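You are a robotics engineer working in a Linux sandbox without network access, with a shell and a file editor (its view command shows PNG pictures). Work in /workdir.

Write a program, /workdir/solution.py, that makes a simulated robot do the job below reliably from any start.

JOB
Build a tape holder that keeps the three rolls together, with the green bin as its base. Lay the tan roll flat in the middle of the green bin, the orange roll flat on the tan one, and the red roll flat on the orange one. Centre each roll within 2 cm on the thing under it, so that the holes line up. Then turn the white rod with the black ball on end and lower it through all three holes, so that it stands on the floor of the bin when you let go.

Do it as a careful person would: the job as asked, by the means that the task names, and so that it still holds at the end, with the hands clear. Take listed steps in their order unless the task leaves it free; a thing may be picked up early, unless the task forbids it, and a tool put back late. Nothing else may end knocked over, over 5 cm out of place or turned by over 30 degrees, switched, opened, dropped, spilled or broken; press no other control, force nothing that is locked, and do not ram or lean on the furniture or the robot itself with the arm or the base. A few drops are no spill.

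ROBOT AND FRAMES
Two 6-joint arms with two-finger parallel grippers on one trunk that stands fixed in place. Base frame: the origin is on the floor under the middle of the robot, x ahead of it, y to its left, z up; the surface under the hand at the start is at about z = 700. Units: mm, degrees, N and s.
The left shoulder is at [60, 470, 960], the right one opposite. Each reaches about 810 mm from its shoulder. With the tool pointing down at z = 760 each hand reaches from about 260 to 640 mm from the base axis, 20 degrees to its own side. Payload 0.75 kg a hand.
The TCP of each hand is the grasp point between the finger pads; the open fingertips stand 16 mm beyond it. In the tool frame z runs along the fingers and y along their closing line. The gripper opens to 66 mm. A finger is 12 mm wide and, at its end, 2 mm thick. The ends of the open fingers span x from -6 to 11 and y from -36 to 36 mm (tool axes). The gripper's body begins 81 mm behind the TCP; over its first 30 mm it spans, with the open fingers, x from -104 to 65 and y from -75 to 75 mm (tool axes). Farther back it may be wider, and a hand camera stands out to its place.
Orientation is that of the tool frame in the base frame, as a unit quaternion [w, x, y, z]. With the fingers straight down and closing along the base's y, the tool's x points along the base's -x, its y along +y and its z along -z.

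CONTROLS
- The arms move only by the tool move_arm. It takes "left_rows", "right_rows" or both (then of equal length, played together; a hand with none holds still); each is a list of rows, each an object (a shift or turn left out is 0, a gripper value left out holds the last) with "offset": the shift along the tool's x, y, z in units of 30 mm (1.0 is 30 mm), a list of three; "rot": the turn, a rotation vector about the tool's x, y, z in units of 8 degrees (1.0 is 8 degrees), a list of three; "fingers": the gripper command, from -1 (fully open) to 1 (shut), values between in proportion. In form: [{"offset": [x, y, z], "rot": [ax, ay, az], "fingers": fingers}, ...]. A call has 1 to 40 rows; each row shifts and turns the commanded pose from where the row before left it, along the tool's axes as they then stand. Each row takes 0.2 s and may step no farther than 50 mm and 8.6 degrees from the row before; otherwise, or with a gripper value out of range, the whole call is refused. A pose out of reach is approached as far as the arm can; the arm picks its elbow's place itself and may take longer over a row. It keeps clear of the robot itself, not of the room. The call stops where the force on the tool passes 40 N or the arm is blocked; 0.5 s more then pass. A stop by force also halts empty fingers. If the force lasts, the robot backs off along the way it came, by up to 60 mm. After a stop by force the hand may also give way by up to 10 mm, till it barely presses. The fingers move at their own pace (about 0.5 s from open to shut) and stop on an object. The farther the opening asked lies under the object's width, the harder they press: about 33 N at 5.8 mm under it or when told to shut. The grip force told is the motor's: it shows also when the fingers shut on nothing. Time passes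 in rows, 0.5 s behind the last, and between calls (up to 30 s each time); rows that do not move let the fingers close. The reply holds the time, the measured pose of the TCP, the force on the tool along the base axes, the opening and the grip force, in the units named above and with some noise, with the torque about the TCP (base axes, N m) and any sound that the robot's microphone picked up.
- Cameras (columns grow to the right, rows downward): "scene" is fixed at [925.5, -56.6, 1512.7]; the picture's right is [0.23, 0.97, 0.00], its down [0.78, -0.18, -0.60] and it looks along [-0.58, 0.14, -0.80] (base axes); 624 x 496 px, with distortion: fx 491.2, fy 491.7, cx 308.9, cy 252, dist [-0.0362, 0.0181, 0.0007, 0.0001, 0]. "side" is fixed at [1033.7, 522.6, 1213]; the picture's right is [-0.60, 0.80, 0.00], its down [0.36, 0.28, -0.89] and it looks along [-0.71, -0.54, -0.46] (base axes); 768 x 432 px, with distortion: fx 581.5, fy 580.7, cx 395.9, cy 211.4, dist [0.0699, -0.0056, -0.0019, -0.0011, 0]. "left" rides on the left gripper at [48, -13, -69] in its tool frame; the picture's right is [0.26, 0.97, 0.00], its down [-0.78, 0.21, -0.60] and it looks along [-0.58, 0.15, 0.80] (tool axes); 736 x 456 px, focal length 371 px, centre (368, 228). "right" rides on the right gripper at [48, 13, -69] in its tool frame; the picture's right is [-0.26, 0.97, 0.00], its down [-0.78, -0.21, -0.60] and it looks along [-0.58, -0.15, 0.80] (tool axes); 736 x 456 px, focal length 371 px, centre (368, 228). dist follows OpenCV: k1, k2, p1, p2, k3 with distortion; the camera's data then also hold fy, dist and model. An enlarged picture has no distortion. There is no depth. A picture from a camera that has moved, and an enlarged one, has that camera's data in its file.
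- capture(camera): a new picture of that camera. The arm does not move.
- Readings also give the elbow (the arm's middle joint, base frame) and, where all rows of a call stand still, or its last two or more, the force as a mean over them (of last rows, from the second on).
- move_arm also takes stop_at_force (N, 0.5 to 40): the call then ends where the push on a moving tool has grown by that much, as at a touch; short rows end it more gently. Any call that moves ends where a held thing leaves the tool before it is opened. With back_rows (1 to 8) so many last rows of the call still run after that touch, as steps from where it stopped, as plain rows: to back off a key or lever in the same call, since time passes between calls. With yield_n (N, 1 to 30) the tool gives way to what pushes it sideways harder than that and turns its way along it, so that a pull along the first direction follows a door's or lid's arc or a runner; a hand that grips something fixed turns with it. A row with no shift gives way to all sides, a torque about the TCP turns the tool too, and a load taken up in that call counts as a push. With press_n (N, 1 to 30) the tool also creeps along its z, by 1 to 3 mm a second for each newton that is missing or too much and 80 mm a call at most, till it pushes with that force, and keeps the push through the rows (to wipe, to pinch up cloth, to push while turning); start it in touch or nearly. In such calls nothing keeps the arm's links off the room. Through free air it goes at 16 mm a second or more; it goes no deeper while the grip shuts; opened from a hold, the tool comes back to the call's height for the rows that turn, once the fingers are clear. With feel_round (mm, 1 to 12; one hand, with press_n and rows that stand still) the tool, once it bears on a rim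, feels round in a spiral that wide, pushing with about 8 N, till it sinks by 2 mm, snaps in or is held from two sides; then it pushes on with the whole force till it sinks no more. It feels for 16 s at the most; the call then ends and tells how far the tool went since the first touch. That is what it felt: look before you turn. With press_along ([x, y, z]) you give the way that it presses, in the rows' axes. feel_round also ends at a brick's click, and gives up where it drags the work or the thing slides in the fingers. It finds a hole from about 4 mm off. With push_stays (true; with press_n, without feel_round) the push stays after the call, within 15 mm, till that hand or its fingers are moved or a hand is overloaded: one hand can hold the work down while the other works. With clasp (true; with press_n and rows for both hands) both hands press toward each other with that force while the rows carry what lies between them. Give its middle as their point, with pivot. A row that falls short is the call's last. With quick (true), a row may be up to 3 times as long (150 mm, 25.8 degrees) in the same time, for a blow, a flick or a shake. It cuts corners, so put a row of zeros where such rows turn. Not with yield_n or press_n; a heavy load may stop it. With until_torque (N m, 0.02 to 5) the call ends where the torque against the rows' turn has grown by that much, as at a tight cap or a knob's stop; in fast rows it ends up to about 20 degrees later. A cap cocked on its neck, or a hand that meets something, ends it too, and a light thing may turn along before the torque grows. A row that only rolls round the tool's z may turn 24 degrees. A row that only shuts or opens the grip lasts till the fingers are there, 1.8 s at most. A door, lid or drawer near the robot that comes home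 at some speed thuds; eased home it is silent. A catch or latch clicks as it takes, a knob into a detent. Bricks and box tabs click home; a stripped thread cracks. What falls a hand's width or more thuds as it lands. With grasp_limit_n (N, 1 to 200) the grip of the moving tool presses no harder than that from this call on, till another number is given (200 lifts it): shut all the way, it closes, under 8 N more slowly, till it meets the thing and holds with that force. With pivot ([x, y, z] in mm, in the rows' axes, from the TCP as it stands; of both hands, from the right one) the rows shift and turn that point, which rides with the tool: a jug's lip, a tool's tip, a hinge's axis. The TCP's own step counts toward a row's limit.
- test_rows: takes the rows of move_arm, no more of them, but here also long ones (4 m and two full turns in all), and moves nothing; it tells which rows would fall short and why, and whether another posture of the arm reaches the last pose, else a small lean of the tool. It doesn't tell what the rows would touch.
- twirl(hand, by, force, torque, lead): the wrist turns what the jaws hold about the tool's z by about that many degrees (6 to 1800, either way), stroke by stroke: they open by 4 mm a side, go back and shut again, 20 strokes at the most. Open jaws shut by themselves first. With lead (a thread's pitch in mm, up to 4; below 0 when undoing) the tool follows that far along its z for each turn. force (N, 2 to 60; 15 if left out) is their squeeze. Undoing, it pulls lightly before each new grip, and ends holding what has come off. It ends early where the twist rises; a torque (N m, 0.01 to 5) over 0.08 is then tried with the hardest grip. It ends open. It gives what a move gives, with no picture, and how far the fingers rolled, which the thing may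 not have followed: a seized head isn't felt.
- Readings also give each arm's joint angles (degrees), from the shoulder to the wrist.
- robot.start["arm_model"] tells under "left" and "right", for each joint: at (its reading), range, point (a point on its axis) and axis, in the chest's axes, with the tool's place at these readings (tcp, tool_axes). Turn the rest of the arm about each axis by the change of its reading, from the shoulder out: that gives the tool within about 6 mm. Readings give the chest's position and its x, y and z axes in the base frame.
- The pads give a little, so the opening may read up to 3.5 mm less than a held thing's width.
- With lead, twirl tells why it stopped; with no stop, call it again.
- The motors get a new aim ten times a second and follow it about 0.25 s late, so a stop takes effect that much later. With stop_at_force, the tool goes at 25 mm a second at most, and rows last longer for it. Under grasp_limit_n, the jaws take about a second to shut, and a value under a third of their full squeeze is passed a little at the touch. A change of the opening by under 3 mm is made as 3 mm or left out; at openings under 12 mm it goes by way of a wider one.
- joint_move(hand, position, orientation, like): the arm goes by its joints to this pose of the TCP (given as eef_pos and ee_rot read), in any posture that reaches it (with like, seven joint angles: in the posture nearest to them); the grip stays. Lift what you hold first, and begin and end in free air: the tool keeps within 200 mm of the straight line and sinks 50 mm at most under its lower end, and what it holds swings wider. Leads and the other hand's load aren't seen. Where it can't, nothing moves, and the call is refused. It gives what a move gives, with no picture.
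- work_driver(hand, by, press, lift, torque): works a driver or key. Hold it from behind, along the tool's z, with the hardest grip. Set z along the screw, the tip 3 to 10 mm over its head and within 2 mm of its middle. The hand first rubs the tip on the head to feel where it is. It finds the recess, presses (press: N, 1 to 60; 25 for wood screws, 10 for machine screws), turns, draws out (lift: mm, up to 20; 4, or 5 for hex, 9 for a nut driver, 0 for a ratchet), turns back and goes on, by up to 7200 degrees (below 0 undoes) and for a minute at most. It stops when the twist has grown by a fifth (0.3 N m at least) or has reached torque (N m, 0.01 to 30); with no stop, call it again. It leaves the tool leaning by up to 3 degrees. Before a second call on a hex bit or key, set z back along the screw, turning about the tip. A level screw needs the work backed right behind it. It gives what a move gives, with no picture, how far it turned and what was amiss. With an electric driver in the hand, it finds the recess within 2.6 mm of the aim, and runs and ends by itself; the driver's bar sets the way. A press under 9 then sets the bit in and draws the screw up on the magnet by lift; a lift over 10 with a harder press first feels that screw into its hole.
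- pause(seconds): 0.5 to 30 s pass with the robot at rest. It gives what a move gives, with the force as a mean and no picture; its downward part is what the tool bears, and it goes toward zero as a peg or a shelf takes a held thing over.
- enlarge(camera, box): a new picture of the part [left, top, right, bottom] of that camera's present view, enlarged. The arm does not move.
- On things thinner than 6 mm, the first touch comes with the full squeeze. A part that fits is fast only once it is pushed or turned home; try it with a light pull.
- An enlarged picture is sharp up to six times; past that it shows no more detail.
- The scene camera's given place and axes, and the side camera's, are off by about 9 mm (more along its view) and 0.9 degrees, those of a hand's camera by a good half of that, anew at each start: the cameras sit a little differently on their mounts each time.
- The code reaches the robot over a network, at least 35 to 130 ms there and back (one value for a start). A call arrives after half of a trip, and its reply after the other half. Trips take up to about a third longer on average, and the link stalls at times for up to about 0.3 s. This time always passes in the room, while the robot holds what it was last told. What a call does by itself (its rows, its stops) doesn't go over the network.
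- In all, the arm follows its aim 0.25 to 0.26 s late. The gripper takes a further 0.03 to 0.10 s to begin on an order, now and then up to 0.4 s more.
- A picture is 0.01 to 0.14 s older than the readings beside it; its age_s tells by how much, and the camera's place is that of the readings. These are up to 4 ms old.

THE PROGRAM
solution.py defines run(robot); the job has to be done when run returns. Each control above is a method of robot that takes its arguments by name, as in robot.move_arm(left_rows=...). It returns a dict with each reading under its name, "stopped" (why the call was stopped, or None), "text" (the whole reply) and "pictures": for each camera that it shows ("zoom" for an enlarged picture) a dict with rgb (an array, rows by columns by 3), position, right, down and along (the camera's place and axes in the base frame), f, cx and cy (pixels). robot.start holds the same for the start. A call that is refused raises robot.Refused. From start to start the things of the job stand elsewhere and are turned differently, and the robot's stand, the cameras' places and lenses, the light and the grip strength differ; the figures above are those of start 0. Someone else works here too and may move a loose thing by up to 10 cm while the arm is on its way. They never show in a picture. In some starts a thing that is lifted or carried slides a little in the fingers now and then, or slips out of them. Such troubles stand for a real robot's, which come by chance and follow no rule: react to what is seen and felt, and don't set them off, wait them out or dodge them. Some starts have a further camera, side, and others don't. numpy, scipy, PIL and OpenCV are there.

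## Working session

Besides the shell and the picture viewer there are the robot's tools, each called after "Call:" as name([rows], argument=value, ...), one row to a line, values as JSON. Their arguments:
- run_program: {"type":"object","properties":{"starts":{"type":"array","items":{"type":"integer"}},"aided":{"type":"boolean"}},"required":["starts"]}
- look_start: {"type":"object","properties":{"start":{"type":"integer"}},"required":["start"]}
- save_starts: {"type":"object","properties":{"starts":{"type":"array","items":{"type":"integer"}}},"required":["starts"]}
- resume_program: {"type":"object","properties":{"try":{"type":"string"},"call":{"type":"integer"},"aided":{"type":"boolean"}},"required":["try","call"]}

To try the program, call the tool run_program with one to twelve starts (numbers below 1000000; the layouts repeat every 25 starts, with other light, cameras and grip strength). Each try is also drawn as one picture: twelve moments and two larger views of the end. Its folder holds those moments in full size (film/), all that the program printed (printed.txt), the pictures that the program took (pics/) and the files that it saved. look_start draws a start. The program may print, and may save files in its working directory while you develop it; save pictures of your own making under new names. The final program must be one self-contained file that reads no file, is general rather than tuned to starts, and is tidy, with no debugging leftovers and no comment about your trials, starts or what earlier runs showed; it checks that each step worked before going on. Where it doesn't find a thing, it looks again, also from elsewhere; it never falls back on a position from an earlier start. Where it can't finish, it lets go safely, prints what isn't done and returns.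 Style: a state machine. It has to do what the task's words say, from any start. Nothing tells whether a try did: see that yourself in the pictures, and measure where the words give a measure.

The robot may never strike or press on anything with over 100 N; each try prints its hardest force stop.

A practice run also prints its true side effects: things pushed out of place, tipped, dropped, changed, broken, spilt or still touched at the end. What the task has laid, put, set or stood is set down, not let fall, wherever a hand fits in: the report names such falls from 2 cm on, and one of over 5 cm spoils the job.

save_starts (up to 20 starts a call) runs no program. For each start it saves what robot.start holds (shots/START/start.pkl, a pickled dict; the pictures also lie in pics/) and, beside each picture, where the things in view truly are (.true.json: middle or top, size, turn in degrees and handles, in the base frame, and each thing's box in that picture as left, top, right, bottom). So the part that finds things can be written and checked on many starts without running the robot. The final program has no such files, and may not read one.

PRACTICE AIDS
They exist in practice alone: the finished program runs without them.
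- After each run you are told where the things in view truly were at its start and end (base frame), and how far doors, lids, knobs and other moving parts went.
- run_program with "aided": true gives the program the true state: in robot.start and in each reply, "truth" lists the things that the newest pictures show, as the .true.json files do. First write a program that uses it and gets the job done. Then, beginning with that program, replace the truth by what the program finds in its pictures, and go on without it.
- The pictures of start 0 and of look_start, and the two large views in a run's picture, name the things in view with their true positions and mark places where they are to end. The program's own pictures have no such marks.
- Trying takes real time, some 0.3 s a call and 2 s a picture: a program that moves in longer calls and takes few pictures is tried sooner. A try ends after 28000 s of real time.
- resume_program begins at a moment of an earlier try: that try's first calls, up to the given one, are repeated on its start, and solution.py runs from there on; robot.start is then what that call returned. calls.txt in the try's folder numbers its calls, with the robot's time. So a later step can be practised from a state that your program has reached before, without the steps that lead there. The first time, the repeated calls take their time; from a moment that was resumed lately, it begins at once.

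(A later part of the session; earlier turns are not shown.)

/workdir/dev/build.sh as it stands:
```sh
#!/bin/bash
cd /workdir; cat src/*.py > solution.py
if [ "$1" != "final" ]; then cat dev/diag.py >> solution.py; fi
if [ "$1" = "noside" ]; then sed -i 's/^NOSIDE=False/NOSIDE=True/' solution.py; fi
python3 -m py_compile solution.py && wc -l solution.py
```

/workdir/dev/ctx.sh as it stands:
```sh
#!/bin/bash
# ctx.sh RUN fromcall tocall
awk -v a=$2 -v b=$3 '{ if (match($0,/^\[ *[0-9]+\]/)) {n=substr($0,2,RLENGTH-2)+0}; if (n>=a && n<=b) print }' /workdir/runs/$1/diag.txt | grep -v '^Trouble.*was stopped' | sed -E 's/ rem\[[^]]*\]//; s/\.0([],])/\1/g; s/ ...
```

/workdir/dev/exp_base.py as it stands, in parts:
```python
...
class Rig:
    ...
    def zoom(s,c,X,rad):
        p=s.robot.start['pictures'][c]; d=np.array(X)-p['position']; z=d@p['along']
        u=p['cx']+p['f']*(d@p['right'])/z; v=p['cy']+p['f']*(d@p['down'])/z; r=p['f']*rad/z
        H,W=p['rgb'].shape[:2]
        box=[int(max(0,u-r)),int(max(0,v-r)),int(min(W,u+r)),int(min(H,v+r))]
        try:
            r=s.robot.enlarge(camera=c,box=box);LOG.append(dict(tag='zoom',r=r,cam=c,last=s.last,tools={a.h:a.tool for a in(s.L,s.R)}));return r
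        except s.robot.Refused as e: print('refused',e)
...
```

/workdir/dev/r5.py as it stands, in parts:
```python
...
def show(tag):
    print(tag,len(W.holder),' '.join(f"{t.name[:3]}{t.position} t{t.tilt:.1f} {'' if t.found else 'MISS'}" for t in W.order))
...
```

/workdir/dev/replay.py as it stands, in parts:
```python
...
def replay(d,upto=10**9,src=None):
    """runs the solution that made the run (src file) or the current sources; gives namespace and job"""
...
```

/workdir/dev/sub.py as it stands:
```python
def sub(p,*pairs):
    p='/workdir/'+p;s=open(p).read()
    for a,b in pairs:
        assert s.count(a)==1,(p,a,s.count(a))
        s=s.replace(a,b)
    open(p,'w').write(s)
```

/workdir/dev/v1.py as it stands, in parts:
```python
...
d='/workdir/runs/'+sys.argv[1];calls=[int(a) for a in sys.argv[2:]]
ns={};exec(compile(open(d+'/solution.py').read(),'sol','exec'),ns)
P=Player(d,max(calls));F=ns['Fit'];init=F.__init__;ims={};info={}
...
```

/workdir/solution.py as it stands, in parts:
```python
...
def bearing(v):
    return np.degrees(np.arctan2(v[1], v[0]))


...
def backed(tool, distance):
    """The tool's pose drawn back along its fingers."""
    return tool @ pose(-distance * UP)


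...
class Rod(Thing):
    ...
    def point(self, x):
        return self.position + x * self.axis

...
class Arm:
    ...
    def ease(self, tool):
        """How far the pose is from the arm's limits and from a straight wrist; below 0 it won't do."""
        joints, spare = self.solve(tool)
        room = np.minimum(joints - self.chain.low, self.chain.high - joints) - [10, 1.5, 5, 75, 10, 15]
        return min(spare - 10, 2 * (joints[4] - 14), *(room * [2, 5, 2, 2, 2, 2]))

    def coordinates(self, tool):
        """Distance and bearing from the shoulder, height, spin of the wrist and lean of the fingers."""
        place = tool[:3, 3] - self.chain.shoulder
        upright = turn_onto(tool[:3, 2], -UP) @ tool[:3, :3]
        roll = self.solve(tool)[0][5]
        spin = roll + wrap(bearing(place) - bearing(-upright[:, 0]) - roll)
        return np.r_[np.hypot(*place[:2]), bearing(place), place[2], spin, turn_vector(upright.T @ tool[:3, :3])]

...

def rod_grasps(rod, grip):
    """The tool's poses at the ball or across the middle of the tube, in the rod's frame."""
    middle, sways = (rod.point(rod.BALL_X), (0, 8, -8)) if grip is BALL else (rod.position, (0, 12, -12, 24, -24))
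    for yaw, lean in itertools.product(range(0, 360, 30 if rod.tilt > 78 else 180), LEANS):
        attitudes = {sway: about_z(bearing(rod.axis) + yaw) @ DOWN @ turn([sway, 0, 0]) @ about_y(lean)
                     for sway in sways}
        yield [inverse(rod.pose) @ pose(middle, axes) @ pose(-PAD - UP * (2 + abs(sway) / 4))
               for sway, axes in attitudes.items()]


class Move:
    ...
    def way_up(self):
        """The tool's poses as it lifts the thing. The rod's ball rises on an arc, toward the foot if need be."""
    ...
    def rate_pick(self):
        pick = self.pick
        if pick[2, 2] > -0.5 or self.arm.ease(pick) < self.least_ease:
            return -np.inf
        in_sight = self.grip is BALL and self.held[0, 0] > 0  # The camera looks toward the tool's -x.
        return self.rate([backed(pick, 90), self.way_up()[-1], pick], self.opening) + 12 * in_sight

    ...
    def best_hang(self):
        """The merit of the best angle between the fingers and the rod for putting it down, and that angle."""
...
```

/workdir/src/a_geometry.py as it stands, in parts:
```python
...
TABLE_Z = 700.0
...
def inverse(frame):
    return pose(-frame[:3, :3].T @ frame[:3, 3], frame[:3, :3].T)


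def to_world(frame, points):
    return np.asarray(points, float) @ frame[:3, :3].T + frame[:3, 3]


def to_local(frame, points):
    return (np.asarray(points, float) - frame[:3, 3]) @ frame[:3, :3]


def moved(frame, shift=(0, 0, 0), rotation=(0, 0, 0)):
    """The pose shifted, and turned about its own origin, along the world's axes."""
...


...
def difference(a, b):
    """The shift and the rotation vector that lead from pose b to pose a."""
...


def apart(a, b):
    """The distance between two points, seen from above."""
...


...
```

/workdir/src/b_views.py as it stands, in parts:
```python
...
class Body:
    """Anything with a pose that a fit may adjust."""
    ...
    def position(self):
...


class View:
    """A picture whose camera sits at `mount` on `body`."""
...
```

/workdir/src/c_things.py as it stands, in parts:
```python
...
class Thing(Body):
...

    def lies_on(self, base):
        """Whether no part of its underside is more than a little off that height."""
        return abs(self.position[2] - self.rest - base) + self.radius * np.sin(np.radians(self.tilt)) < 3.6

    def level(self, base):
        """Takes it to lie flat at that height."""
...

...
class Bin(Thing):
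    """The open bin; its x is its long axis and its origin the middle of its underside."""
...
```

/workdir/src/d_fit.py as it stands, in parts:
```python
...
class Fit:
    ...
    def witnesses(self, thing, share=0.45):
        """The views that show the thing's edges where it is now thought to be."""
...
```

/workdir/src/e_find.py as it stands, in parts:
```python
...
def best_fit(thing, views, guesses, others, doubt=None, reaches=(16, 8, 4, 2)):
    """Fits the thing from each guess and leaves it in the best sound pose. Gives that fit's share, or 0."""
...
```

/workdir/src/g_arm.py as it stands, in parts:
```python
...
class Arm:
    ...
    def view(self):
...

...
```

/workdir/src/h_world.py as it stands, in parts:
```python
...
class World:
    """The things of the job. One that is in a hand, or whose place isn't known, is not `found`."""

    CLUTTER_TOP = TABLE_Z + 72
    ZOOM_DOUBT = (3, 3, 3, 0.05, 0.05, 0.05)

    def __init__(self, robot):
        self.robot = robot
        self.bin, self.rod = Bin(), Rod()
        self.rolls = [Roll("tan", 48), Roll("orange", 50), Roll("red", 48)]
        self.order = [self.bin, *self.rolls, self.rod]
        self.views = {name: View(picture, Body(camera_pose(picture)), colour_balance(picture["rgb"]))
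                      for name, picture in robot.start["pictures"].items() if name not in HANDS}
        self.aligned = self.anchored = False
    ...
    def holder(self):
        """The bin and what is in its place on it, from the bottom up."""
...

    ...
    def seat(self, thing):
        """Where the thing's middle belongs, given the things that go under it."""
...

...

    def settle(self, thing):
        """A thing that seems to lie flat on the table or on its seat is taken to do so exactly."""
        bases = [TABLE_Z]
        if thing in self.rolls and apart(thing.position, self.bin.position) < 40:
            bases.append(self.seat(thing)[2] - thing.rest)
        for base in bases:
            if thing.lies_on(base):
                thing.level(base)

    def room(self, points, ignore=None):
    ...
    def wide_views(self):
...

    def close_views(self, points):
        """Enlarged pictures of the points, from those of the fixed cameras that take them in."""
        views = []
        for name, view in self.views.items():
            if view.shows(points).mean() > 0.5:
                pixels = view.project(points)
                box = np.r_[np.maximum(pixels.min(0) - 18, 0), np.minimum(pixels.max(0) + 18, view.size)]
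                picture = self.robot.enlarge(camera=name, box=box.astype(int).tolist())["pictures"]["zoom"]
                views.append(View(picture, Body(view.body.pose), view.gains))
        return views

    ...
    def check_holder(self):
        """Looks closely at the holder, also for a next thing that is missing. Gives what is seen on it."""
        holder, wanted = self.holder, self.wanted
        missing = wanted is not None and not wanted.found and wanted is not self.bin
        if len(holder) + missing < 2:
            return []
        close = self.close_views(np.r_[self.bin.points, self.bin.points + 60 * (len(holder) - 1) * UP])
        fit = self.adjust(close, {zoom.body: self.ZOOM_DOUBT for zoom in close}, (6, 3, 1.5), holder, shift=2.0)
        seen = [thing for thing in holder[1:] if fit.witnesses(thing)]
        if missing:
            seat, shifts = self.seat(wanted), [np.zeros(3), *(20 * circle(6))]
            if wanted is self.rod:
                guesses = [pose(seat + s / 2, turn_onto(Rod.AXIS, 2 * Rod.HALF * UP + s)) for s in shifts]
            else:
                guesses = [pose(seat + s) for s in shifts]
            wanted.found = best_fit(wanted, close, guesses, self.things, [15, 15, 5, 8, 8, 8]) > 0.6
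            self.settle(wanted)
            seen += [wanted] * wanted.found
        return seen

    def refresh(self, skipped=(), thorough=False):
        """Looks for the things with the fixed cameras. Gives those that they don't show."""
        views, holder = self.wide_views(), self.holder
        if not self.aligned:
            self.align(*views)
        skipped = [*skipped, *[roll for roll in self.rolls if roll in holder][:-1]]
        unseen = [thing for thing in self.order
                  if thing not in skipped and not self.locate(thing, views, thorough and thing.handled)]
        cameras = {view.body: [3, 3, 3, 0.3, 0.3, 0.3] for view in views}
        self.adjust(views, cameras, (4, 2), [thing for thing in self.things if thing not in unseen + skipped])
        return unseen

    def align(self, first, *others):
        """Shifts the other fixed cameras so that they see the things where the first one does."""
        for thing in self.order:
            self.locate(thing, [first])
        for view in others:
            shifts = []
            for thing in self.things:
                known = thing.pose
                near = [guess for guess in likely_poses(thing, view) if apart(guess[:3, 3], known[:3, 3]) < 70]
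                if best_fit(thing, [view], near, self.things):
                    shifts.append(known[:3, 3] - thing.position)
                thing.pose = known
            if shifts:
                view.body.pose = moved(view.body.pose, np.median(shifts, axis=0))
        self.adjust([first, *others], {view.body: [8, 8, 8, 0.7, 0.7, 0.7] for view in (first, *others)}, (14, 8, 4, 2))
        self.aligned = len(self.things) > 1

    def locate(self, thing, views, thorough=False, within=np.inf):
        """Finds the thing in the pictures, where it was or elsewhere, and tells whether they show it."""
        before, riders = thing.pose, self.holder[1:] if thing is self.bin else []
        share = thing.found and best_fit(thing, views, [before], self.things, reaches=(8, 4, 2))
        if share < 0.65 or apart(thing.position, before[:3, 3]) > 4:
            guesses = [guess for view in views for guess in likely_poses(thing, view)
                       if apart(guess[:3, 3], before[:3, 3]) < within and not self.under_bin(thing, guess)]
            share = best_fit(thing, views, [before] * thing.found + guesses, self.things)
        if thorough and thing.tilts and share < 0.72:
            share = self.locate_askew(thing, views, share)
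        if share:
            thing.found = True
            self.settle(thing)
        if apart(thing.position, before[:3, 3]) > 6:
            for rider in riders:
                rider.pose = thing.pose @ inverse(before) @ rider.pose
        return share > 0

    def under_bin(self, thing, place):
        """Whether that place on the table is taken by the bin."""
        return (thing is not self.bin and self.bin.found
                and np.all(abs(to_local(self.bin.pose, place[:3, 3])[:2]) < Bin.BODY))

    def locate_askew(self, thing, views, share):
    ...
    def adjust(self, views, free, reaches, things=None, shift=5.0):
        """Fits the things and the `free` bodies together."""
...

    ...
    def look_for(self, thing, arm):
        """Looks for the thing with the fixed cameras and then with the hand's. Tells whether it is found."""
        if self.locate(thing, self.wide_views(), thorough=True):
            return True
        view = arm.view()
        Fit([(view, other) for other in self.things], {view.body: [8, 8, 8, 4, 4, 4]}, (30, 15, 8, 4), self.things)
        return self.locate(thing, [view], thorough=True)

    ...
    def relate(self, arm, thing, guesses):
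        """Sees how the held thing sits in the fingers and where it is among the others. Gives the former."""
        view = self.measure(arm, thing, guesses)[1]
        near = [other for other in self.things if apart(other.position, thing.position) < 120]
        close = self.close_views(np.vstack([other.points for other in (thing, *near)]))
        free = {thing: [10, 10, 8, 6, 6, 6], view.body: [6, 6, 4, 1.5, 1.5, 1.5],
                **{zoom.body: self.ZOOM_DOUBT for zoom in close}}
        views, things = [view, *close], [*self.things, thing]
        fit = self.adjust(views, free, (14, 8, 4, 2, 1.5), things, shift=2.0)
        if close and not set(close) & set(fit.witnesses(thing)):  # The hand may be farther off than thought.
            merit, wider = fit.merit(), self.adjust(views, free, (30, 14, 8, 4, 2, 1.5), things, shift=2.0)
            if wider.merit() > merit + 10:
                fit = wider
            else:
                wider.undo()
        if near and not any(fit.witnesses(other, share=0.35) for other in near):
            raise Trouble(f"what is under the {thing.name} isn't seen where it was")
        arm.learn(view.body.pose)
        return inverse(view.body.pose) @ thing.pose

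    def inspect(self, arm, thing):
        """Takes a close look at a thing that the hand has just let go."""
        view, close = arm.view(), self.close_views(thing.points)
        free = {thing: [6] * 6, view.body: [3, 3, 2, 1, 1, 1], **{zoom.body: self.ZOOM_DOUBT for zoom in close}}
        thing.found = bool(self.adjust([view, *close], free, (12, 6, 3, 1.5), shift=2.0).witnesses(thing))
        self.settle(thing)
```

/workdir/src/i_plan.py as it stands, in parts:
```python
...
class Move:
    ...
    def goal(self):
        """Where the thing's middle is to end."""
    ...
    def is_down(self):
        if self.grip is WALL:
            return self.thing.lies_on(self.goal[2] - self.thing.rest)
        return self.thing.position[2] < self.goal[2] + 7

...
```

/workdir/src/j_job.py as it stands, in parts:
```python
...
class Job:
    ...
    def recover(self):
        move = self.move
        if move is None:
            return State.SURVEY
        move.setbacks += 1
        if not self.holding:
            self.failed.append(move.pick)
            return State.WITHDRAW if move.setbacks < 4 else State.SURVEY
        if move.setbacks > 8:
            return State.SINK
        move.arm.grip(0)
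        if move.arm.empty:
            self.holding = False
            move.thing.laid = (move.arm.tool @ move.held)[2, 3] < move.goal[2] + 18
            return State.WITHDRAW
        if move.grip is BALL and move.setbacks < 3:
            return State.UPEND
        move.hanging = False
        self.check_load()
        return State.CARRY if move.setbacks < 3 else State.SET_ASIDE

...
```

```bash
cd /workdir && dev/ctx.sh 017_start35 100 210 | cut -c1-170; cd dev; cat > r6.py <<'E'
from replay import *
import io,contextlib
run,upto=sys.argv[1],int(sys.argv[2])
d='/workdir/runs/'+run
with contextlib.redirect_stdout(io.StringIO()):
    ns,job=replay(d,upto,d+'/solution.py')
W=job.world;rod=W.rod
print(rod.position,bearing(rod.axis),rod.tilt,rod.point(82))
for arm in job.arms:
    best=[]
    for grasps in ns['rod_grasps'](rod,ns['BALL']):
        for g in grasps:
            m=ns['Move'](W,arm,rod,ns['BALL'],g,-50)
            p=m.pick
            best.append((min(arm.ease(t) for t in [backed(p,90),m.way_up()[-1],p]),[round(arm.ease(t)) for t in [backed(p,90),m.way_up()[-1],p]],round(float(m.rate_pick()),1),arm.coordinates(p).round()))
    best.sort(key=lambda b:-b[0])
    for b in best[:4]: print(arm.hand,b)
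    for le in (16,9,0):
        m.least_ease=le;print(le,m.best_hang())
    print(arm.offsets,arm.remainder)
E
python3 r6.py 017_start35 164
```

```text
[102] release ->SURVEY w33.7 tool[504.1 -192 891.2] true[458 -198 828] tilt0 est-true[1.7 -5.2 0.3] tilt0.0 inbin[1.3 1.5 98] ph-10.0
[105] survey ->PLAN gauge[0.6 0.3] tan[4.3 -5.6 0.3] orange[4.3 -4 0.3] red[3.8 -5.2 0.3] rod[-0.1 -2.5 -0] holder 4
[105] plan ->APPROACH rod left spot [364 0] pick[536 -33 0 0]
[110] approach->GRASP w38.1 tool[460.9 111.8 768.5] off[-0.9 -0.2 -0.5 0.1 1 -2.7] true[453 111 721] tilt0 est-true[-0.4 -3 0] tilt0.0
[116] grasp ->LIFT w21.6 tool[453.7 107.8 721.4] true[453 112 721] tilt0 est-true[-0.4 -4 0] tilt0.0
[118] lift ->CARRY w21.6 tool[453.5 109.2 752.6] true[452 112 752] tilt1 est-true[-0.2 -2.4 1.4] tilt0.4 hang-90 ball[-80.3 0.2 -1.2]
[120] carry ->ALIGN w21.6 tool[364.5 -1.4 762.7] true[367 3 762] tilt5 est-true[83.8 106.6 -8.6] tilt0.4 at[562 15 -0 -0] hang-90 ball[-80.3 0.2 -1.2]
[122] align ->LOWER w21.6 tool[366.8 -2.5 763.4] true[367 3 763] tilt5 est-true[-0.4 -4.2 1] tilt2.3 inbin[64.5 212.9 33] ph-6.0 hang-89 ball[-80.7 -0 -2.1]
[129] lower ->RELEASE w21.3 tool[363.4 -0.5 721] true[364 1 721] tilt0 est-true[-0.9 0.4 1.2] tilt1.8 inbin[60.9 213.4 -9] ph-5.0 hang-91 ball[-80.1 0.1 0.9]
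[133] release ->SURVEY w39.4 tool[362.3 -0 771.7] true[364 1 721] tilt0 est-true[-0.7 -0.2 2.5] tilt2.3 inbin[60.9 213.4 -9] ph-5.0
[136] survey ->PLAN gauge[-1.3 0.4] tan[1.8 -6.1 0.3] orange[2.7 -4.4 0.3] red[3.8 -5.7 0.3] rod[-0.6 -3.3 -1.4] holder 4
[136] plan ->APPROACH rod left spot [388 48] pick[565 16 0 0]
[141] approach->GRASP w38.1 tool[355.7 -0 764.9] off[1.4 -1.6 2.4 -5.6 -1.4 1.7] true[364 1 721] tilt0 est-true[-4.3 -1 0] tilt0.0
[144] grasp ->LIFT w23.5 tool[361 -4.4 723.7] true[365 1 721] tilt0 est-true[-5.2 -1 0] tilt0.0
[146] lift ->CARRY w23.5 tool[359.4 -0.5 752.6] true[363 5 750] tilt1 est-true[-4.7 -0.9 -0.2] tilt0.3 hang-93 ball[-77.1 0.4 6.5]
[148] carry ->ALIGN w23.5 tool[386.7 43.5 761.1] true[391 49 759] tilt5 est-true[-33.4 -45.4 -9.2] tilt0.3 at[539 20 0 -2] hang-93 ball[-77.1 0.4 6.5]
[150] align ->LOWER w23.5 tool[389.9 42.3 759.4] true[391 49 759] tilt5 est-true[-1.8 -3.6 -3] tilt0.8 inbin[112.8 231.9 29] ph-6.0 hang-93 ball[-78.6 0.3 7.6]
[157] lower ->RELEASE w23.5 tool[387.6 43.7 722] true[387 52 722] tilt5 est-true[-0.2 -4.7 -3] tilt0.4 inbin[111.7 236.8 -8] ph-6.0 hang-93 ball[-78 0.2 7.3]
[161] release ->SURVEY w41.6 tool[387.4 46.3 775.2] true[386 51 721] tilt0 est-true[-0.6 -4 -3.1] tilt0.8 inbin[110.3 236.7 -9] ph-6.0
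[164] survey ->PLAN gauge[-2.5 0.8] tan[0.8 -6.1 0.3] orange[2.1 -4.4 0.3] red[3.1 -5.7 0.3] rod[-5.5 -2.9 -7.6] holder 4
[164] plan ->TROUBLE 
Trouble in PLAN: no hand can get at the rod
[164] recover ->SURVEY 
[166] survey ->PLAN gauge[-2.3 0.9] tan[0.9 -6.4 0.3] orange[2.5 -4.3 0.3] red[3.3 -5.5 0.3] rod[-9.7 -2.6 -13.1] holder 4
[166] plan ->TROUBLE 
Trouble in PLAN: no hand can get at the rod
[166] recover ->SURVEY 
[168] survey ->PLAN gauge[-1.9 1] tan[1 -6.7 0.3] orange[3.1 -4.2 0.3] red[3.8 -5.5 0.3] rod[-0.3 -3.4 -0] holder 4
[168] plan ->APPROACH rod right pick[564 -56 8 -0]
[173] approach->GRASP w55.7 tool[400.4 -29.4 767.6] off[-0.9 -1.2 1.5 2.3 -1.3 0.7] true[386 51 721] tilt0 est-true[0.1 -3.7 0] tilt0.0
[177] grasp ->LIFT w40.5 tool[412.3 -28.5 725.4] true[387 52 721] tilt0 est-true[-0.9 -4.7 0] tilt0.0
[178] lift ->UPEND w39.4 tool[406.8 -26.8 910.7] true[408 -19 826] tilt91 est-true[-21.9 66.3 -105] tilt0.0 hang11 ball[3 -0 4]
[188] upend ->CARRY w38.9 tool[488.3 -381.5 1014.5] true[501 -403 936] tilt109 est-true[-8.6 1.2 -5] tilt72.3 at[439 -120 -0 17] hang1 ball[-5.2 -1.2 3.7]
[190] carry ->ALIGN w38.9 tool[462.1 -206.8 1071.5] true[465 -202 987] tilt91 est-true[27.1 -199.7 -56] tilt72.3 at[482 -117 8 1] hang1 ball[-5.2 -1.2 3.7]
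[195] align ->LOWER w38.9 tool[459.7 -207.1 1054.4] true[458 -198 971] tilt90 est-true[-1.4 -4.8 -2.4] tilt89.6 inbin[1.3 1.5 241] ph14.0 hang1 ball[-5.3 -1.2 3.9]
[202] lower ->RELEASE w38.7 tool[469.9 -201.6 890.8] true[462 -195 807] tilt90 est-true[4.9 -2.1 -0.7] tilt89.4 inbin[6.3 1.1 77] ph-3.0 hang1 ball[-4.9 -1.1 2.6]
[206] release ->SURVEY w56.8 tool[463.7 -212.9 938.8] true[459 -198 806] tilt90 est-true[4.5 -3.7 -0.5] tilt87.8 inbin[2.1 0.9 76] ph-3.0
The tape holder is built.
[209] survey ->DONE gauge[-2.8 1.2] tan[-2.2 -7.4 0.3] orange[2.5 -4.3 0.3] red[3.5 -5.5 0.3] rod[5 -4 -0.7] holder 5
[383.   47.3 713.4] -73.07791479856427 0.924791763391454 [406.8 -31.1 712.1]
left (np.float64(41.45224130455961), [52, 41, 47], -inf, array([ 611.,  -55., -243.,   19.,   -8.,  -20.,    0.]))
left (np.float64(41.114356919337055), [46, 57, 41], -inf, array([ 610.,  -55., -243.,   16.,    8.,  -30.,   -0.]))
left (np.float64(40.766625368255916), [45, 49, 41], -inf, array([ 611.,  -55., -245.,   18.,   -0.,  -25.,    0.]))
left (np.float64(40.49412630299321), [61, 40, 41], -inf, array([ 611.,  -55., -243.,   16.,    8.,  -25.,   -0.]))
16 (np.float64(-inf), np.int64(66))
9 (np.float64(-inf), np.int64(66))
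0 (np.float64(-inf), np.int64(66))
[ 1.7 -0.7  1.5 -5.8 -2.3  2.3] [ 0.2 -0.2 -0.   0.1  0.1 -0. ]
right (np.float64(62.55192965043914), [76, 71, 63], -inf, array([ 560.,   52., -245.,  -55.,   -0.,  -30.,    0.]))
right (np.float64(62.43988372972922), [78, 65, 62], -inf, array([ 557.,   51., -247.,  124.,    0.,   25.,    0.]))
right (np.float64(62.283362987159876), [75, 74, 62], -inf, array([ 557.,   51., -248.,  124.,    0.,   30.,    0.]))
right (np.float64(62.06828409601734), [78, 63, 62], -inf, array([ 560.,   52., -245.,  -55.,   -0.,  -25.,    0.]))
16 (np.float64(87.74799999949789), np.int64(6))
9 (np.float64(87.74799999949789), np.int64(6))
0 (np.float64(87.74799999949789), np.int64(6))
[-1.  -0.8  1.4  2.7 -2.3 -1.2] [0.2 0.  0.  0.  0.1 0.1]
```

```bash
cd /workdir/dev && python3 - <<'E'
from sub import sub
sub('src/c_things.py',
('''    def lies_on(self, base):
        """Whether no part of its underside is more than a little off that height."""
        return abs(self.position[2] - self.rest - base) + self.radius * np.sin(np.radians(self.tilt)) < 3.6
''','''    def lies_on(self, base, slack=5.0):
        """Whether no part of its underside is more than `slack` off that height."""
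        return abs(self.position[2] - self.rest - base) + self.radius * np.sin(np.radians(self.tilt)) < slack
'''))
sub('src/i_plan.py',
('return self.thing.lies_on(self.goal[2] - self.thing.rest)','return self.thing.lies_on(self.goal[2] - self.thing.rest, 3.6)'))
sub('src/j_job.py',('if move.setbacks > 8:','if move.setbacks > 5:'))
sub('src/h_world.py',
('''    CLUTTER_TOP = TABLE_Z + 72
    ZOOM_DOUBT = (3, 3, 3, 0.05, 0.05, 0.05)
''','''    CLUTTER_TOP = TABLE_Z + 72
'''),
('''    def settle(self, thing):
        """A thing that seems to lie flat on the table or on its seat is taken to do so exactly."""
        bases = [TABLE_Z]
        if thing in self.rolls and apart(thing.position, self.bin.position) < 40:
            bases.append(self.seat(thing)[2] - thing.rest)
        for base in bases:
            if thing.lies_on(base):
                thing.level(base)
''','''    def covered(self, thing):
        """Whether the thing is a roll that another one hides by lying on it."""
        return thing.found and thing in self.rolls and any(
            roll.found and apart(roll.position, thing.position) < 45 and roll.position[2] > thing.position[2] + 30
            for roll in self.rolls)

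    def under_bin(self, thing, place):
        """Whether that place on the table is taken by the bin."""
        return (thing is not self.bin and self.bin.found
                and np.all(abs(to_local(self.bin.pose, place[:3, 3])[:2]) < Bin.BODY))

    def settle(self, thing):
        """A thing that seems to lie flat on the table or on its seat is taken to do so exactly."""
        if not self.under_bin(thing, thing.pose):
            if thing.lies_on(TABLE_Z, 10):
                thing.level(TABLE_Z)
        elif thing in self.rolls and thing.lies_on(base := self.seat(thing)[2] - thing.rest):
            thing.level(base)
'''),
('views.append(View(picture, Body(view.body.pose), view.gains))','views.append(View(picture, view.body, view.gains))'),
('''        fit = self.adjust(close, {zoom.body: self.ZOOM_DOUBT for zoom in close}, (6, 3, 1.5), holder, shift=2.0)
        seen = [thing for thing in holder[1:] if fit.witnesses(thing)]
''','''        fit = self.adjust(close, {}, (6, 3, 1.5), holder, shift=2.0)
        seen = [thing for thing in holder if fit.witnesses(thing)]
'''),
('''        views, holder = self.wide_views(), self.holder
        if not self.aligned:
            self.align(*views)
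        skipped = [*skipped, *[roll for roll in self.rolls if roll in holder][:-1]]
        unseen = [thing for thing in self.order
                  if thing not in skipped and not self.locate(thing, views, thorough and thing.handled)]
        cameras = {view.body: [3, 3, 3, 0.3, 0.3, 0.3] for view in views}
        self.adjust(views, cameras, (4, 2), [thing for thing in self.things if thing not in unseen + skipped])
        return unseen

    def align(self, first, *others):
        """Shifts the other fixed cameras so that they see the things where the first one does."""
''','''        views = self.wide_views()
        if not self.aligned:
            self.align(*views)
        return [thing for thing in (self.bin, self.rod, *self.rolls[::-1])
                if not (thing in skipped or self.covered(thing) or self.track(thing, views, thorough and thing.handled))]

    def align(self, first, *others):
        """Sets the fixed cameras' poses so that they agree with each other and with the things' sizes."""
'''),
('''        self.adjust([first, *others], {view.body: [8, 8, 8, 0.7, 0.7, 0.7] for view in (first, *others)}, (14, 8, 4, 2))
        self.aligned = len(self.things) > 1

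    def locate(self, thing, views, thorough=False, within=np.inf):
        """Finds the thing in the pictures, where it was or elsewhere, and tells whether they show it."""
        before, riders = thing.pose, self.holder[1:] if thing is self.bin else []
''','''        cameras = {view.body: [10, 10, 10, 1, 1, 1] for view in (first, *others)}
        self.adjust([first, *others], cameras, (14, 8, 4, 2))
        close = [view for thing in self.things for view in self.close_views(thing.points)]
        self.adjust(close, cameras, (8, 4, 3, 2, 1.5, 1.5), shift=12.0)
        self.aligned = len(self.things) > 1

    def track(self, thing, views, thorough):
        """Follows the thing in the wide pictures, and checks any change in close ones. Tells whether it is seen."""
        before, found, riders = thing.pose, thing.found, self.holder[1:] if thing is self.bin else []
        share = self.locate(thing, views, thorough)
        change = np.linalg.norm(difference(thing.pose, before))
        guesses = [before] * found + [thing.pose] * bool(share and (change > 8 or not found))
        thing.pose, thing.found = before, found
        if found and share > 0.6 and change < 3:
            return True
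        close = [view for guess in guesses for view in self.close_views(to_world(guess, thing.hull))]
        if not best_fit(thing, close, guesses, self.things, reaches=(12, 6, 3, 1.5)):
            return False
        thing.found = True
        self.settle(thing)
        for rider in riders:
            rider.pose = thing.pose @ inverse(before) @ rider.pose
        return True

    def locate(self, thing, views, thorough=False, within=np.inf):
        """Finds the thing in the pictures, where it was or elsewhere. Gives the share of it that they show."""
        before = thing.pose
'''),
('''        if apart(thing.position, before[:3, 3]) > 6:
            for rider in riders:
                rider.pose = thing.pose @ inverse(before) @ rider.pose
        return share > 0

    def under_bin(self, thing, place):
        """Whether that place on the table is taken by the bin."""
        return (thing is not self.bin and self.bin.found
                and np.all(abs(to_local(self.bin.pose, place[:3, 3])[:2]) < Bin.BODY))
''','''        return share
'''),
('''        if self.locate(thing, self.wide_views(), thorough=True):
            return True''','''        if self.track(thing, self.wide_views(), thorough=True):
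            return True'''),
('return self.locate(thing, [view], thorough=True)','return self.locate(thing, [view], thorough=True) > 0'),
('''        free = {thing: [10, 10, 8, 6, 6, 6], view.body: [6, 6, 4, 1.5, 1.5, 1.5],
                **{zoom.body: self.ZOOM_DOUBT for zoom in close}}
''','''        free = {thing: [10, 10, 8, 6, 6, 6], view.body: [6, 6, 4, 1.5, 1.5, 1.5]}
'''),
('''        free = {thing: [6] * 6, view.body: [3, 3, 2, 1, 1, 1], **{zoom.body: self.ZOOM_DOUBT for zoom in close}}
''','''        free = {thing: [6] * 6, view.body: [3, 3, 2, 1, 1, 1]}
'''),
)
E
cd /workdir; sed -n '/# The fixed cameras/,/def locate_askew/p' src/h_world.py; dev/build.sh noside
```

```text
    # The fixed cameras

    def wide_views(self):
        for name, view in self.views.items():
            self.views[name] = View(self.robot.capture(camera=name)["pictures"][name], view.body, view.gains)
        return list(self.views.values())

    def close_views(self, points):
        """Enlarged pictures of the points, from those of the fixed cameras that take them in."""
        views = []
        for name, view in self.views.items():
            if view.shows(points).mean() > 0.5:
                pixels = view.project(points)
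                box = np.r_[np.maximum(pixels.min(0) - 18, 0), np.minimum(pixels.max(0) + 18, view.size)]
                picture = self.robot.enlarge(camera=name, box=box.astype(int).tolist())["pictures"]["zoom"]
                views.append(View(picture, view.body, view.gains))
        return views

    def survey(self):
        """Takes a thorough look at everything; the arms are out of the way."""
        count = len(self.order) + 1
        while len(self.holder) < count:  # A thing that has left the holder has uncovered another.
            count = len(self.holder)
            for thing in self.refresh(self.check_holder(), thorough=True):
                thing.found = False
        self.surveyed = list(self.views.values())
        self.chart_table()

    def check_holder(self):
        """Looks closely at the holder, also for a next thing that is missing. Gives what is seen on it."""
        holder, wanted = self.holder, self.wanted
        missing = wanted is not None and not wanted.found and wanted is not self.bin
        if len(holder) + missing < 2:
            return []
        close = self.close_views(np.r_[self.bin.points, self.bin.points + 60 * (len(holder) - 1) * UP])
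        fit = self.adjust(close, {}, (6, 3, 1.5), holder, shift=2.0)
        seen = [thing for thing in holder if fit.witnesses(thing)]
        if missing:
            seat, shifts = self.seat(wanted), [np.zeros(3), *(20 * circle(6))]
            if wanted is self.rod:
                guesses = [pose(seat + s / 2, turn_onto(Rod.AXIS, 2 * Rod.HALF * UP + s)) for s in shifts]
            else:
                guesses = [pose(seat + s) for s in shifts]
            wanted.found = best_fit(wanted, close, guesses, self.things, [15, 15, 5, 8, 8, 8]) > 0.6
            self.settle(wanted)
            seen += [wanted] * wanted.found
        return seen

    def refresh(self, skipped=(), thorough=False):
        """Looks for the things with the fixed cameras. Gives those that they don't show."""
        views = self.wide_views()
        if not self.aligned:
            self.align(*views)
        return [thing for thing in (self.bin, self.rod, *self.rolls[::-1])
                if not (thing in skipped or self.covered(thing) or self.track(thing, views, thorough and thing.handled))]

    def align(self, first, *others):
        """Sets the fixed cameras' poses so that they agree with each other and with the things' sizes."""
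        for thing in self.order:
            self.locate(thing, [first])
        for view in others:
            shifts = []
            for thing in self.things:
                known = thing.pose
                near = [guess for guess in likely_poses(thing, view) if apart(guess[:3, 3], known[:3, 3]) < 70]
                if best_fit(thing, [view], near, self.things):
                    shifts.append(known[:3, 3] - thing.position)
                thing.pose = known
            if shifts:
                view.body.pose = moved(view.body.pose, np.median(shifts, axis=0))
        cameras = {view.body: [10, 10, 10, 1, 1, 1] for view in (first, *others)}
        self.adjust([first, *others], cameras, (14, 8, 4, 2))
        close = [view for thing in self.things for view in self.close_views(thing.points)]
        self.adjust(close, cameras, (8, 4, 3, 2, 1.5, 1.5), shift=12.0)
        self.aligned = len(self.things) > 1

    def track(self, thing, views, thorough):
        """Follows the thing in the wide pictures, and checks any change in close ones. Tells whether it is seen."""
        before, found, riders = thing.pose, thing.found, self.holder[1:] if thing is self.bin else []
        share = self.locate(thing, views, thorough)
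        change = np.linalg.norm(difference(thing.pose, before))
        guesses = [before] * found + [thing.pose] * bool(share and (change > 8 or not found))
        thing.pose, thing.found = before, found
        if found and share > 0.6 and change < 3:
            return True
        close = [view for guess in guesses for view in self.close_views(to_world(guess, thing.hull))]
        if not best_fit(thing, close, guesses, self.things, reaches=(12, 6, 3, 1.5)):
            return False
        thing.found = True
        self.settle(thing)
        for rider in riders:
            rider.pose = thing.pose @ inverse(before) @ rider.pose
        return True

    def locate(self, thing, views, thorough=False, within=np.inf):
        """Finds the thing in the pictures, where it was or elsewhere. Gives the share of it that they show."""
        before = thing.pose
        share = thing.found and best_fit(thing, views, [before], self.things, reaches=(8, 4, 2))
        if share < 0.65 or apart(thing.position, before[:3, 3]) > 4:
            guesses = [guess for view in views for guess in likely_poses(thing, view)
                       if apart(guess[:3, 3], before[:3, 3]) < within and not self.under_bin(thing, guess)]
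            share = best_fit(thing, views, [before] * thing.found + guesses, self.things)
        if thorough and thing.tilts and share < 0.72:
            share = self.locate_askew(thing, views, share)
        if share:
            thing.found = True
            self.settle(thing)
        return share

    def locate_askew(self, thing, views, share):
1994 solution.py
```

```bash
cd /workdir/dev && python3 - <<'E'
from sub import sub
sub('src/h_world.py',
('rider.pose = thing.pose @ inverse(before) @ rider.pose','rider.pose = moved(rider.pose, thing.position - before[:3, 3])'),
('seen = [thing for thing in holder if fit.witnesses(thing)]','seen = [thing for thing in holder if fit.witnesses(thing, share=0.6)]'),
('''        return [thing for thing in (self.bin, self.rod, *self.rolls[::-1])
                if not (thing in skipped or self.covered(thing) or self.track(thing, views, thorough and thing.handled))]
''','''        return [thing for thing in (self.bin, self.rod, *self.rolls[::-1])
                if thing not in skipped and not self.covered(thing)
                and not self.track(thing, views, thorough and thing.handled)]
'''))
E
cd /workdir; dev/build.sh noside
```

```text
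1995 solution.py
```

Call:
run_program(starts=[19,22,26,35,3,4], aided=true)

```text
start 19: the program ran to its end; ended at 366 s after 269 calls; force stops 3, the hardest at 40 N; side effects: none; picture: runs/019_start19/film.png
truly, at the start (base frame, mm): tape roll middle [398.0, 150.0, 724.0], turned -9.0 degrees; first green parts bin top [367.0, -51.0, 706.0], turned 4.0 degrees; marking tape roll middle [358.0, -229.0, 725.0], turned -4.0 degrees; warning tape roll middle [548.0, -337.0, 724.0], turned -125.0 degrees; downrod middle [578.0, 28.0, 721.0], turned 4.0 degrees; parts bin middle [367.0, -51.0, 730.0], turned 4.0 degrees
truly, at the end (base frame, mm): tape roll middle [366.0, -47.0, 730.0], turned 0.0 degrees; marking tape roll middle [366.0, -50.0, 779.0], turned 3.0 degrees; warning tape roll middle [366.0, -49.0, 828.0], turned -126.0 degrees; downrod middle [363.0, -48.0, 806.0], turned 179.0 degrees
Trouble in APPROACH: the right hand's camera doesn't show the orange roll where it was
Trouble in GRASP: the left arm was stopped in row 9 (left hand): the force on the tool passed its limit at 40 N (the readings are from after the stop)
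Trouble in GRASP: the left arm was stopped in row 25 (left hand): the force on the tool passed its limit at 40 N (the readings are from after the stop
Trouble in WITHDRAW: the left arm was stopped in row 9 (left hand): the force on the tool passed its limit at 40 N (the readings are from after the st
Trouble in LIFT: the left arm was stopped in row 9 (left hand): the held thing left the tool; the commanded pose is now the measured one
The tape holder is built.
cpu 57 s False

start 22: the program ran to its end; ended at 274 s after 217 calls; force stops 0; side effects: none; picture: runs/019_start22/film.png
truly, at the start (base frame, mm): tape roll middle [346.0, 248.0, 724.0], turned 154.0 degrees; first green parts bin top [403.0, -4.0, 706.0], turned -179.0 degrees; marking tape roll middle [307.0, -153.0, 725.0], turned 169.0 degrees; warning tape roll middle [577.0, -253.0, 724.0], turned 74.0 degrees; downrod middle [559.0, 91.0, 721.0], turned -99.0 degrees; parts bin middle [403.0, -4.0, 730.0], turned -179.0 degrees; tape measure middle [700.0, -243.0, 733.0], turned -90.0 degrees
truly, at the end (base frame, mm): tape roll middle [400.0, 2.0, 730.0], turned -37.0 degrees; marking tape roll middle [400.0, 0.0, 779.0], turned -36.0 degrees; warning tape roll middle [400.0, 0.0, 828.0], turned 105.0 degrees; downrod middle [402.0, 3.0, 806.0], turned -102.0 degrees
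Trouble in APPROACH: the right hand's camera doesn't show the orange roll where it was
The tape holder is built.
cpu 46 s False

start 26: the program ran to its end; ended at 268 s after 188 calls; force stops 0; side effects: none; picture: runs/019_start26/film.png
truly, at the start (base frame, mm): tape roll middle [312.0, 306.0, 724.0], turned -58.0 degrees; first green parts bin top [330.0, 23.0, 706.0], turned -90.0 degrees; marking tape roll middle [305.0, -136.0, 725.0], turned -173.0 degrees; warning tape roll middle [566.0, -196.0, 724.0], turned -22.0 degrees; downrod middle [575.0, 143.0, 721.0], turned 134.0 degrees; parts bin middle [330.0, 23.0, 730.0], turned -90.0 degrees
truly, at the end (base frame, mm): tape roll middle [325.0, 22.0, 730.0], turned -123.0 degrees; marking tape roll middle [328.0, 23.0, 779.0], turned 127.0 degrees; warning tape roll middle [328.0, 28.0, 828.0], turned 14.0 degrees; downrod middle [329.0, 24.0, 806.0], turned -23.0 degrees
Trouble in ALIGN: the rod can't be lined up
The tape holder is built.
cpu 43 s False

start 35: the program ran to its end; ended at 244 s after 189 calls; force stops 0; side effects: none; picture: runs/019_start35/film.png
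truly, at the start (base frame, mm): tape roll middle [370.0, -11.0, 724.0], turned -90.0 degrees; first green parts bin top [463.0, -202.0, 706.0], turned 41.0 degrees; marking tape roll middle [354.0, -408.0, 725.0], turned -72.0 degrees; warning tape roll middle [543.0, -430.0, 724.0], turned 73.0 degrees; downrod middle [453.0, 111.0, 721.0], turned -10.0 degrees; parts bin middle [463.0, -202.0, 730.0], turned 41.0 degrees; tape measure middle [750.0, -391.0, 733.0], turned -90.0 degrees
truly, at the end (base frame, mm): tape roll middle [455.0, -198.0, 730.0], turned -69.0 degrees; marking tape roll middle [455.0, -198.0, 779.0], turned -69.0 degrees; warning tape roll middle [457.0, -198.0, 828.0], turned 103.0 degrees; downrod middle [453.0, -199.0, 806.0], turned 131.0 degrees; parts bin middle [456.0, -199.0, 730.0], turned 40.0 degrees
The tape holder is built.
cpu 44 s False

start 3: the program ran to its end; ended at 214 s after 149 calls; force stops 0; side effects: none; picture: runs/019_start3/film.png
truly, at the start (base frame, mm): tape roll middle [344.0, 265.0, 724.0], turned -168.0 degrees; first green parts bin top [326.0, 55.0, 706.0], turned 6.0 degrees; marking tape roll middle [349.0, -133.0, 725.0], turned -54.0 degrees; warning tape roll middle [539.0, -66.0, 724.0], turned -21.0 degrees; downrod middle [511.0, 257.0, 721.0], turned 128.0 degrees; parts bin middle [326.0, 55.0, 730.0], turned 6.0 degrees; tape measure middle [700.0, -137.0, 733.0], turned -90.0 degrees
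truly, at the end (base frame, mm): tape roll middle [331.0, 44.0, 730.0], turned -138.0 degrees; marking tape roll middle [332.0, 45.0, 779.0], turned 149.0 degrees; warning tape roll middle [333.0, 46.0, 828.0], turned 10.0 degrees; downrod middle [332.0, 44.0, 806.0], turned -9.0 degrees
The tape holder is built.
cpu 35 s False

start 4: the program ran to its end; ended at 212 s after 153 calls; force stops 0; side effects: none; picture: runs/019_start4/film.png
truly, at the start (base frame, mm): tape roll middle [384.0, 119.0, 724.0], turned 151.0 degrees; first green parts bin top [385.0, -70.0, 706.0], turned -154.0 degrees; marking tape roll middle [362.0, -262.0, 725.0], turned 94.0 degrees; warning tape roll middle [551.0, -300.0, 724.0], turned -125.0 degrees; downrod middle [546.0, 131.0, 721.0], turned 90.0 degrees; parts bin middle [385.0, -70.0, 730.0], turned -154.0 degrees; tape measure middle [750.0, -294.0, 733.0], turned -90.0 degrees
truly, at the end (base frame, mm): tape roll middle [383.0, -65.0, 730.0], turned 173.0 degrees; marking tape roll middle [383.0, -66.0, 779.0], turned 99.0 degrees; warning tape roll middle [383.0, -64.0, 828.0], turned -71.0 degrees; downrod middle [385.0, -65.0, 806.0], turned 159.0 degrees
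The tape holder is built.
cpu 36 s False
```

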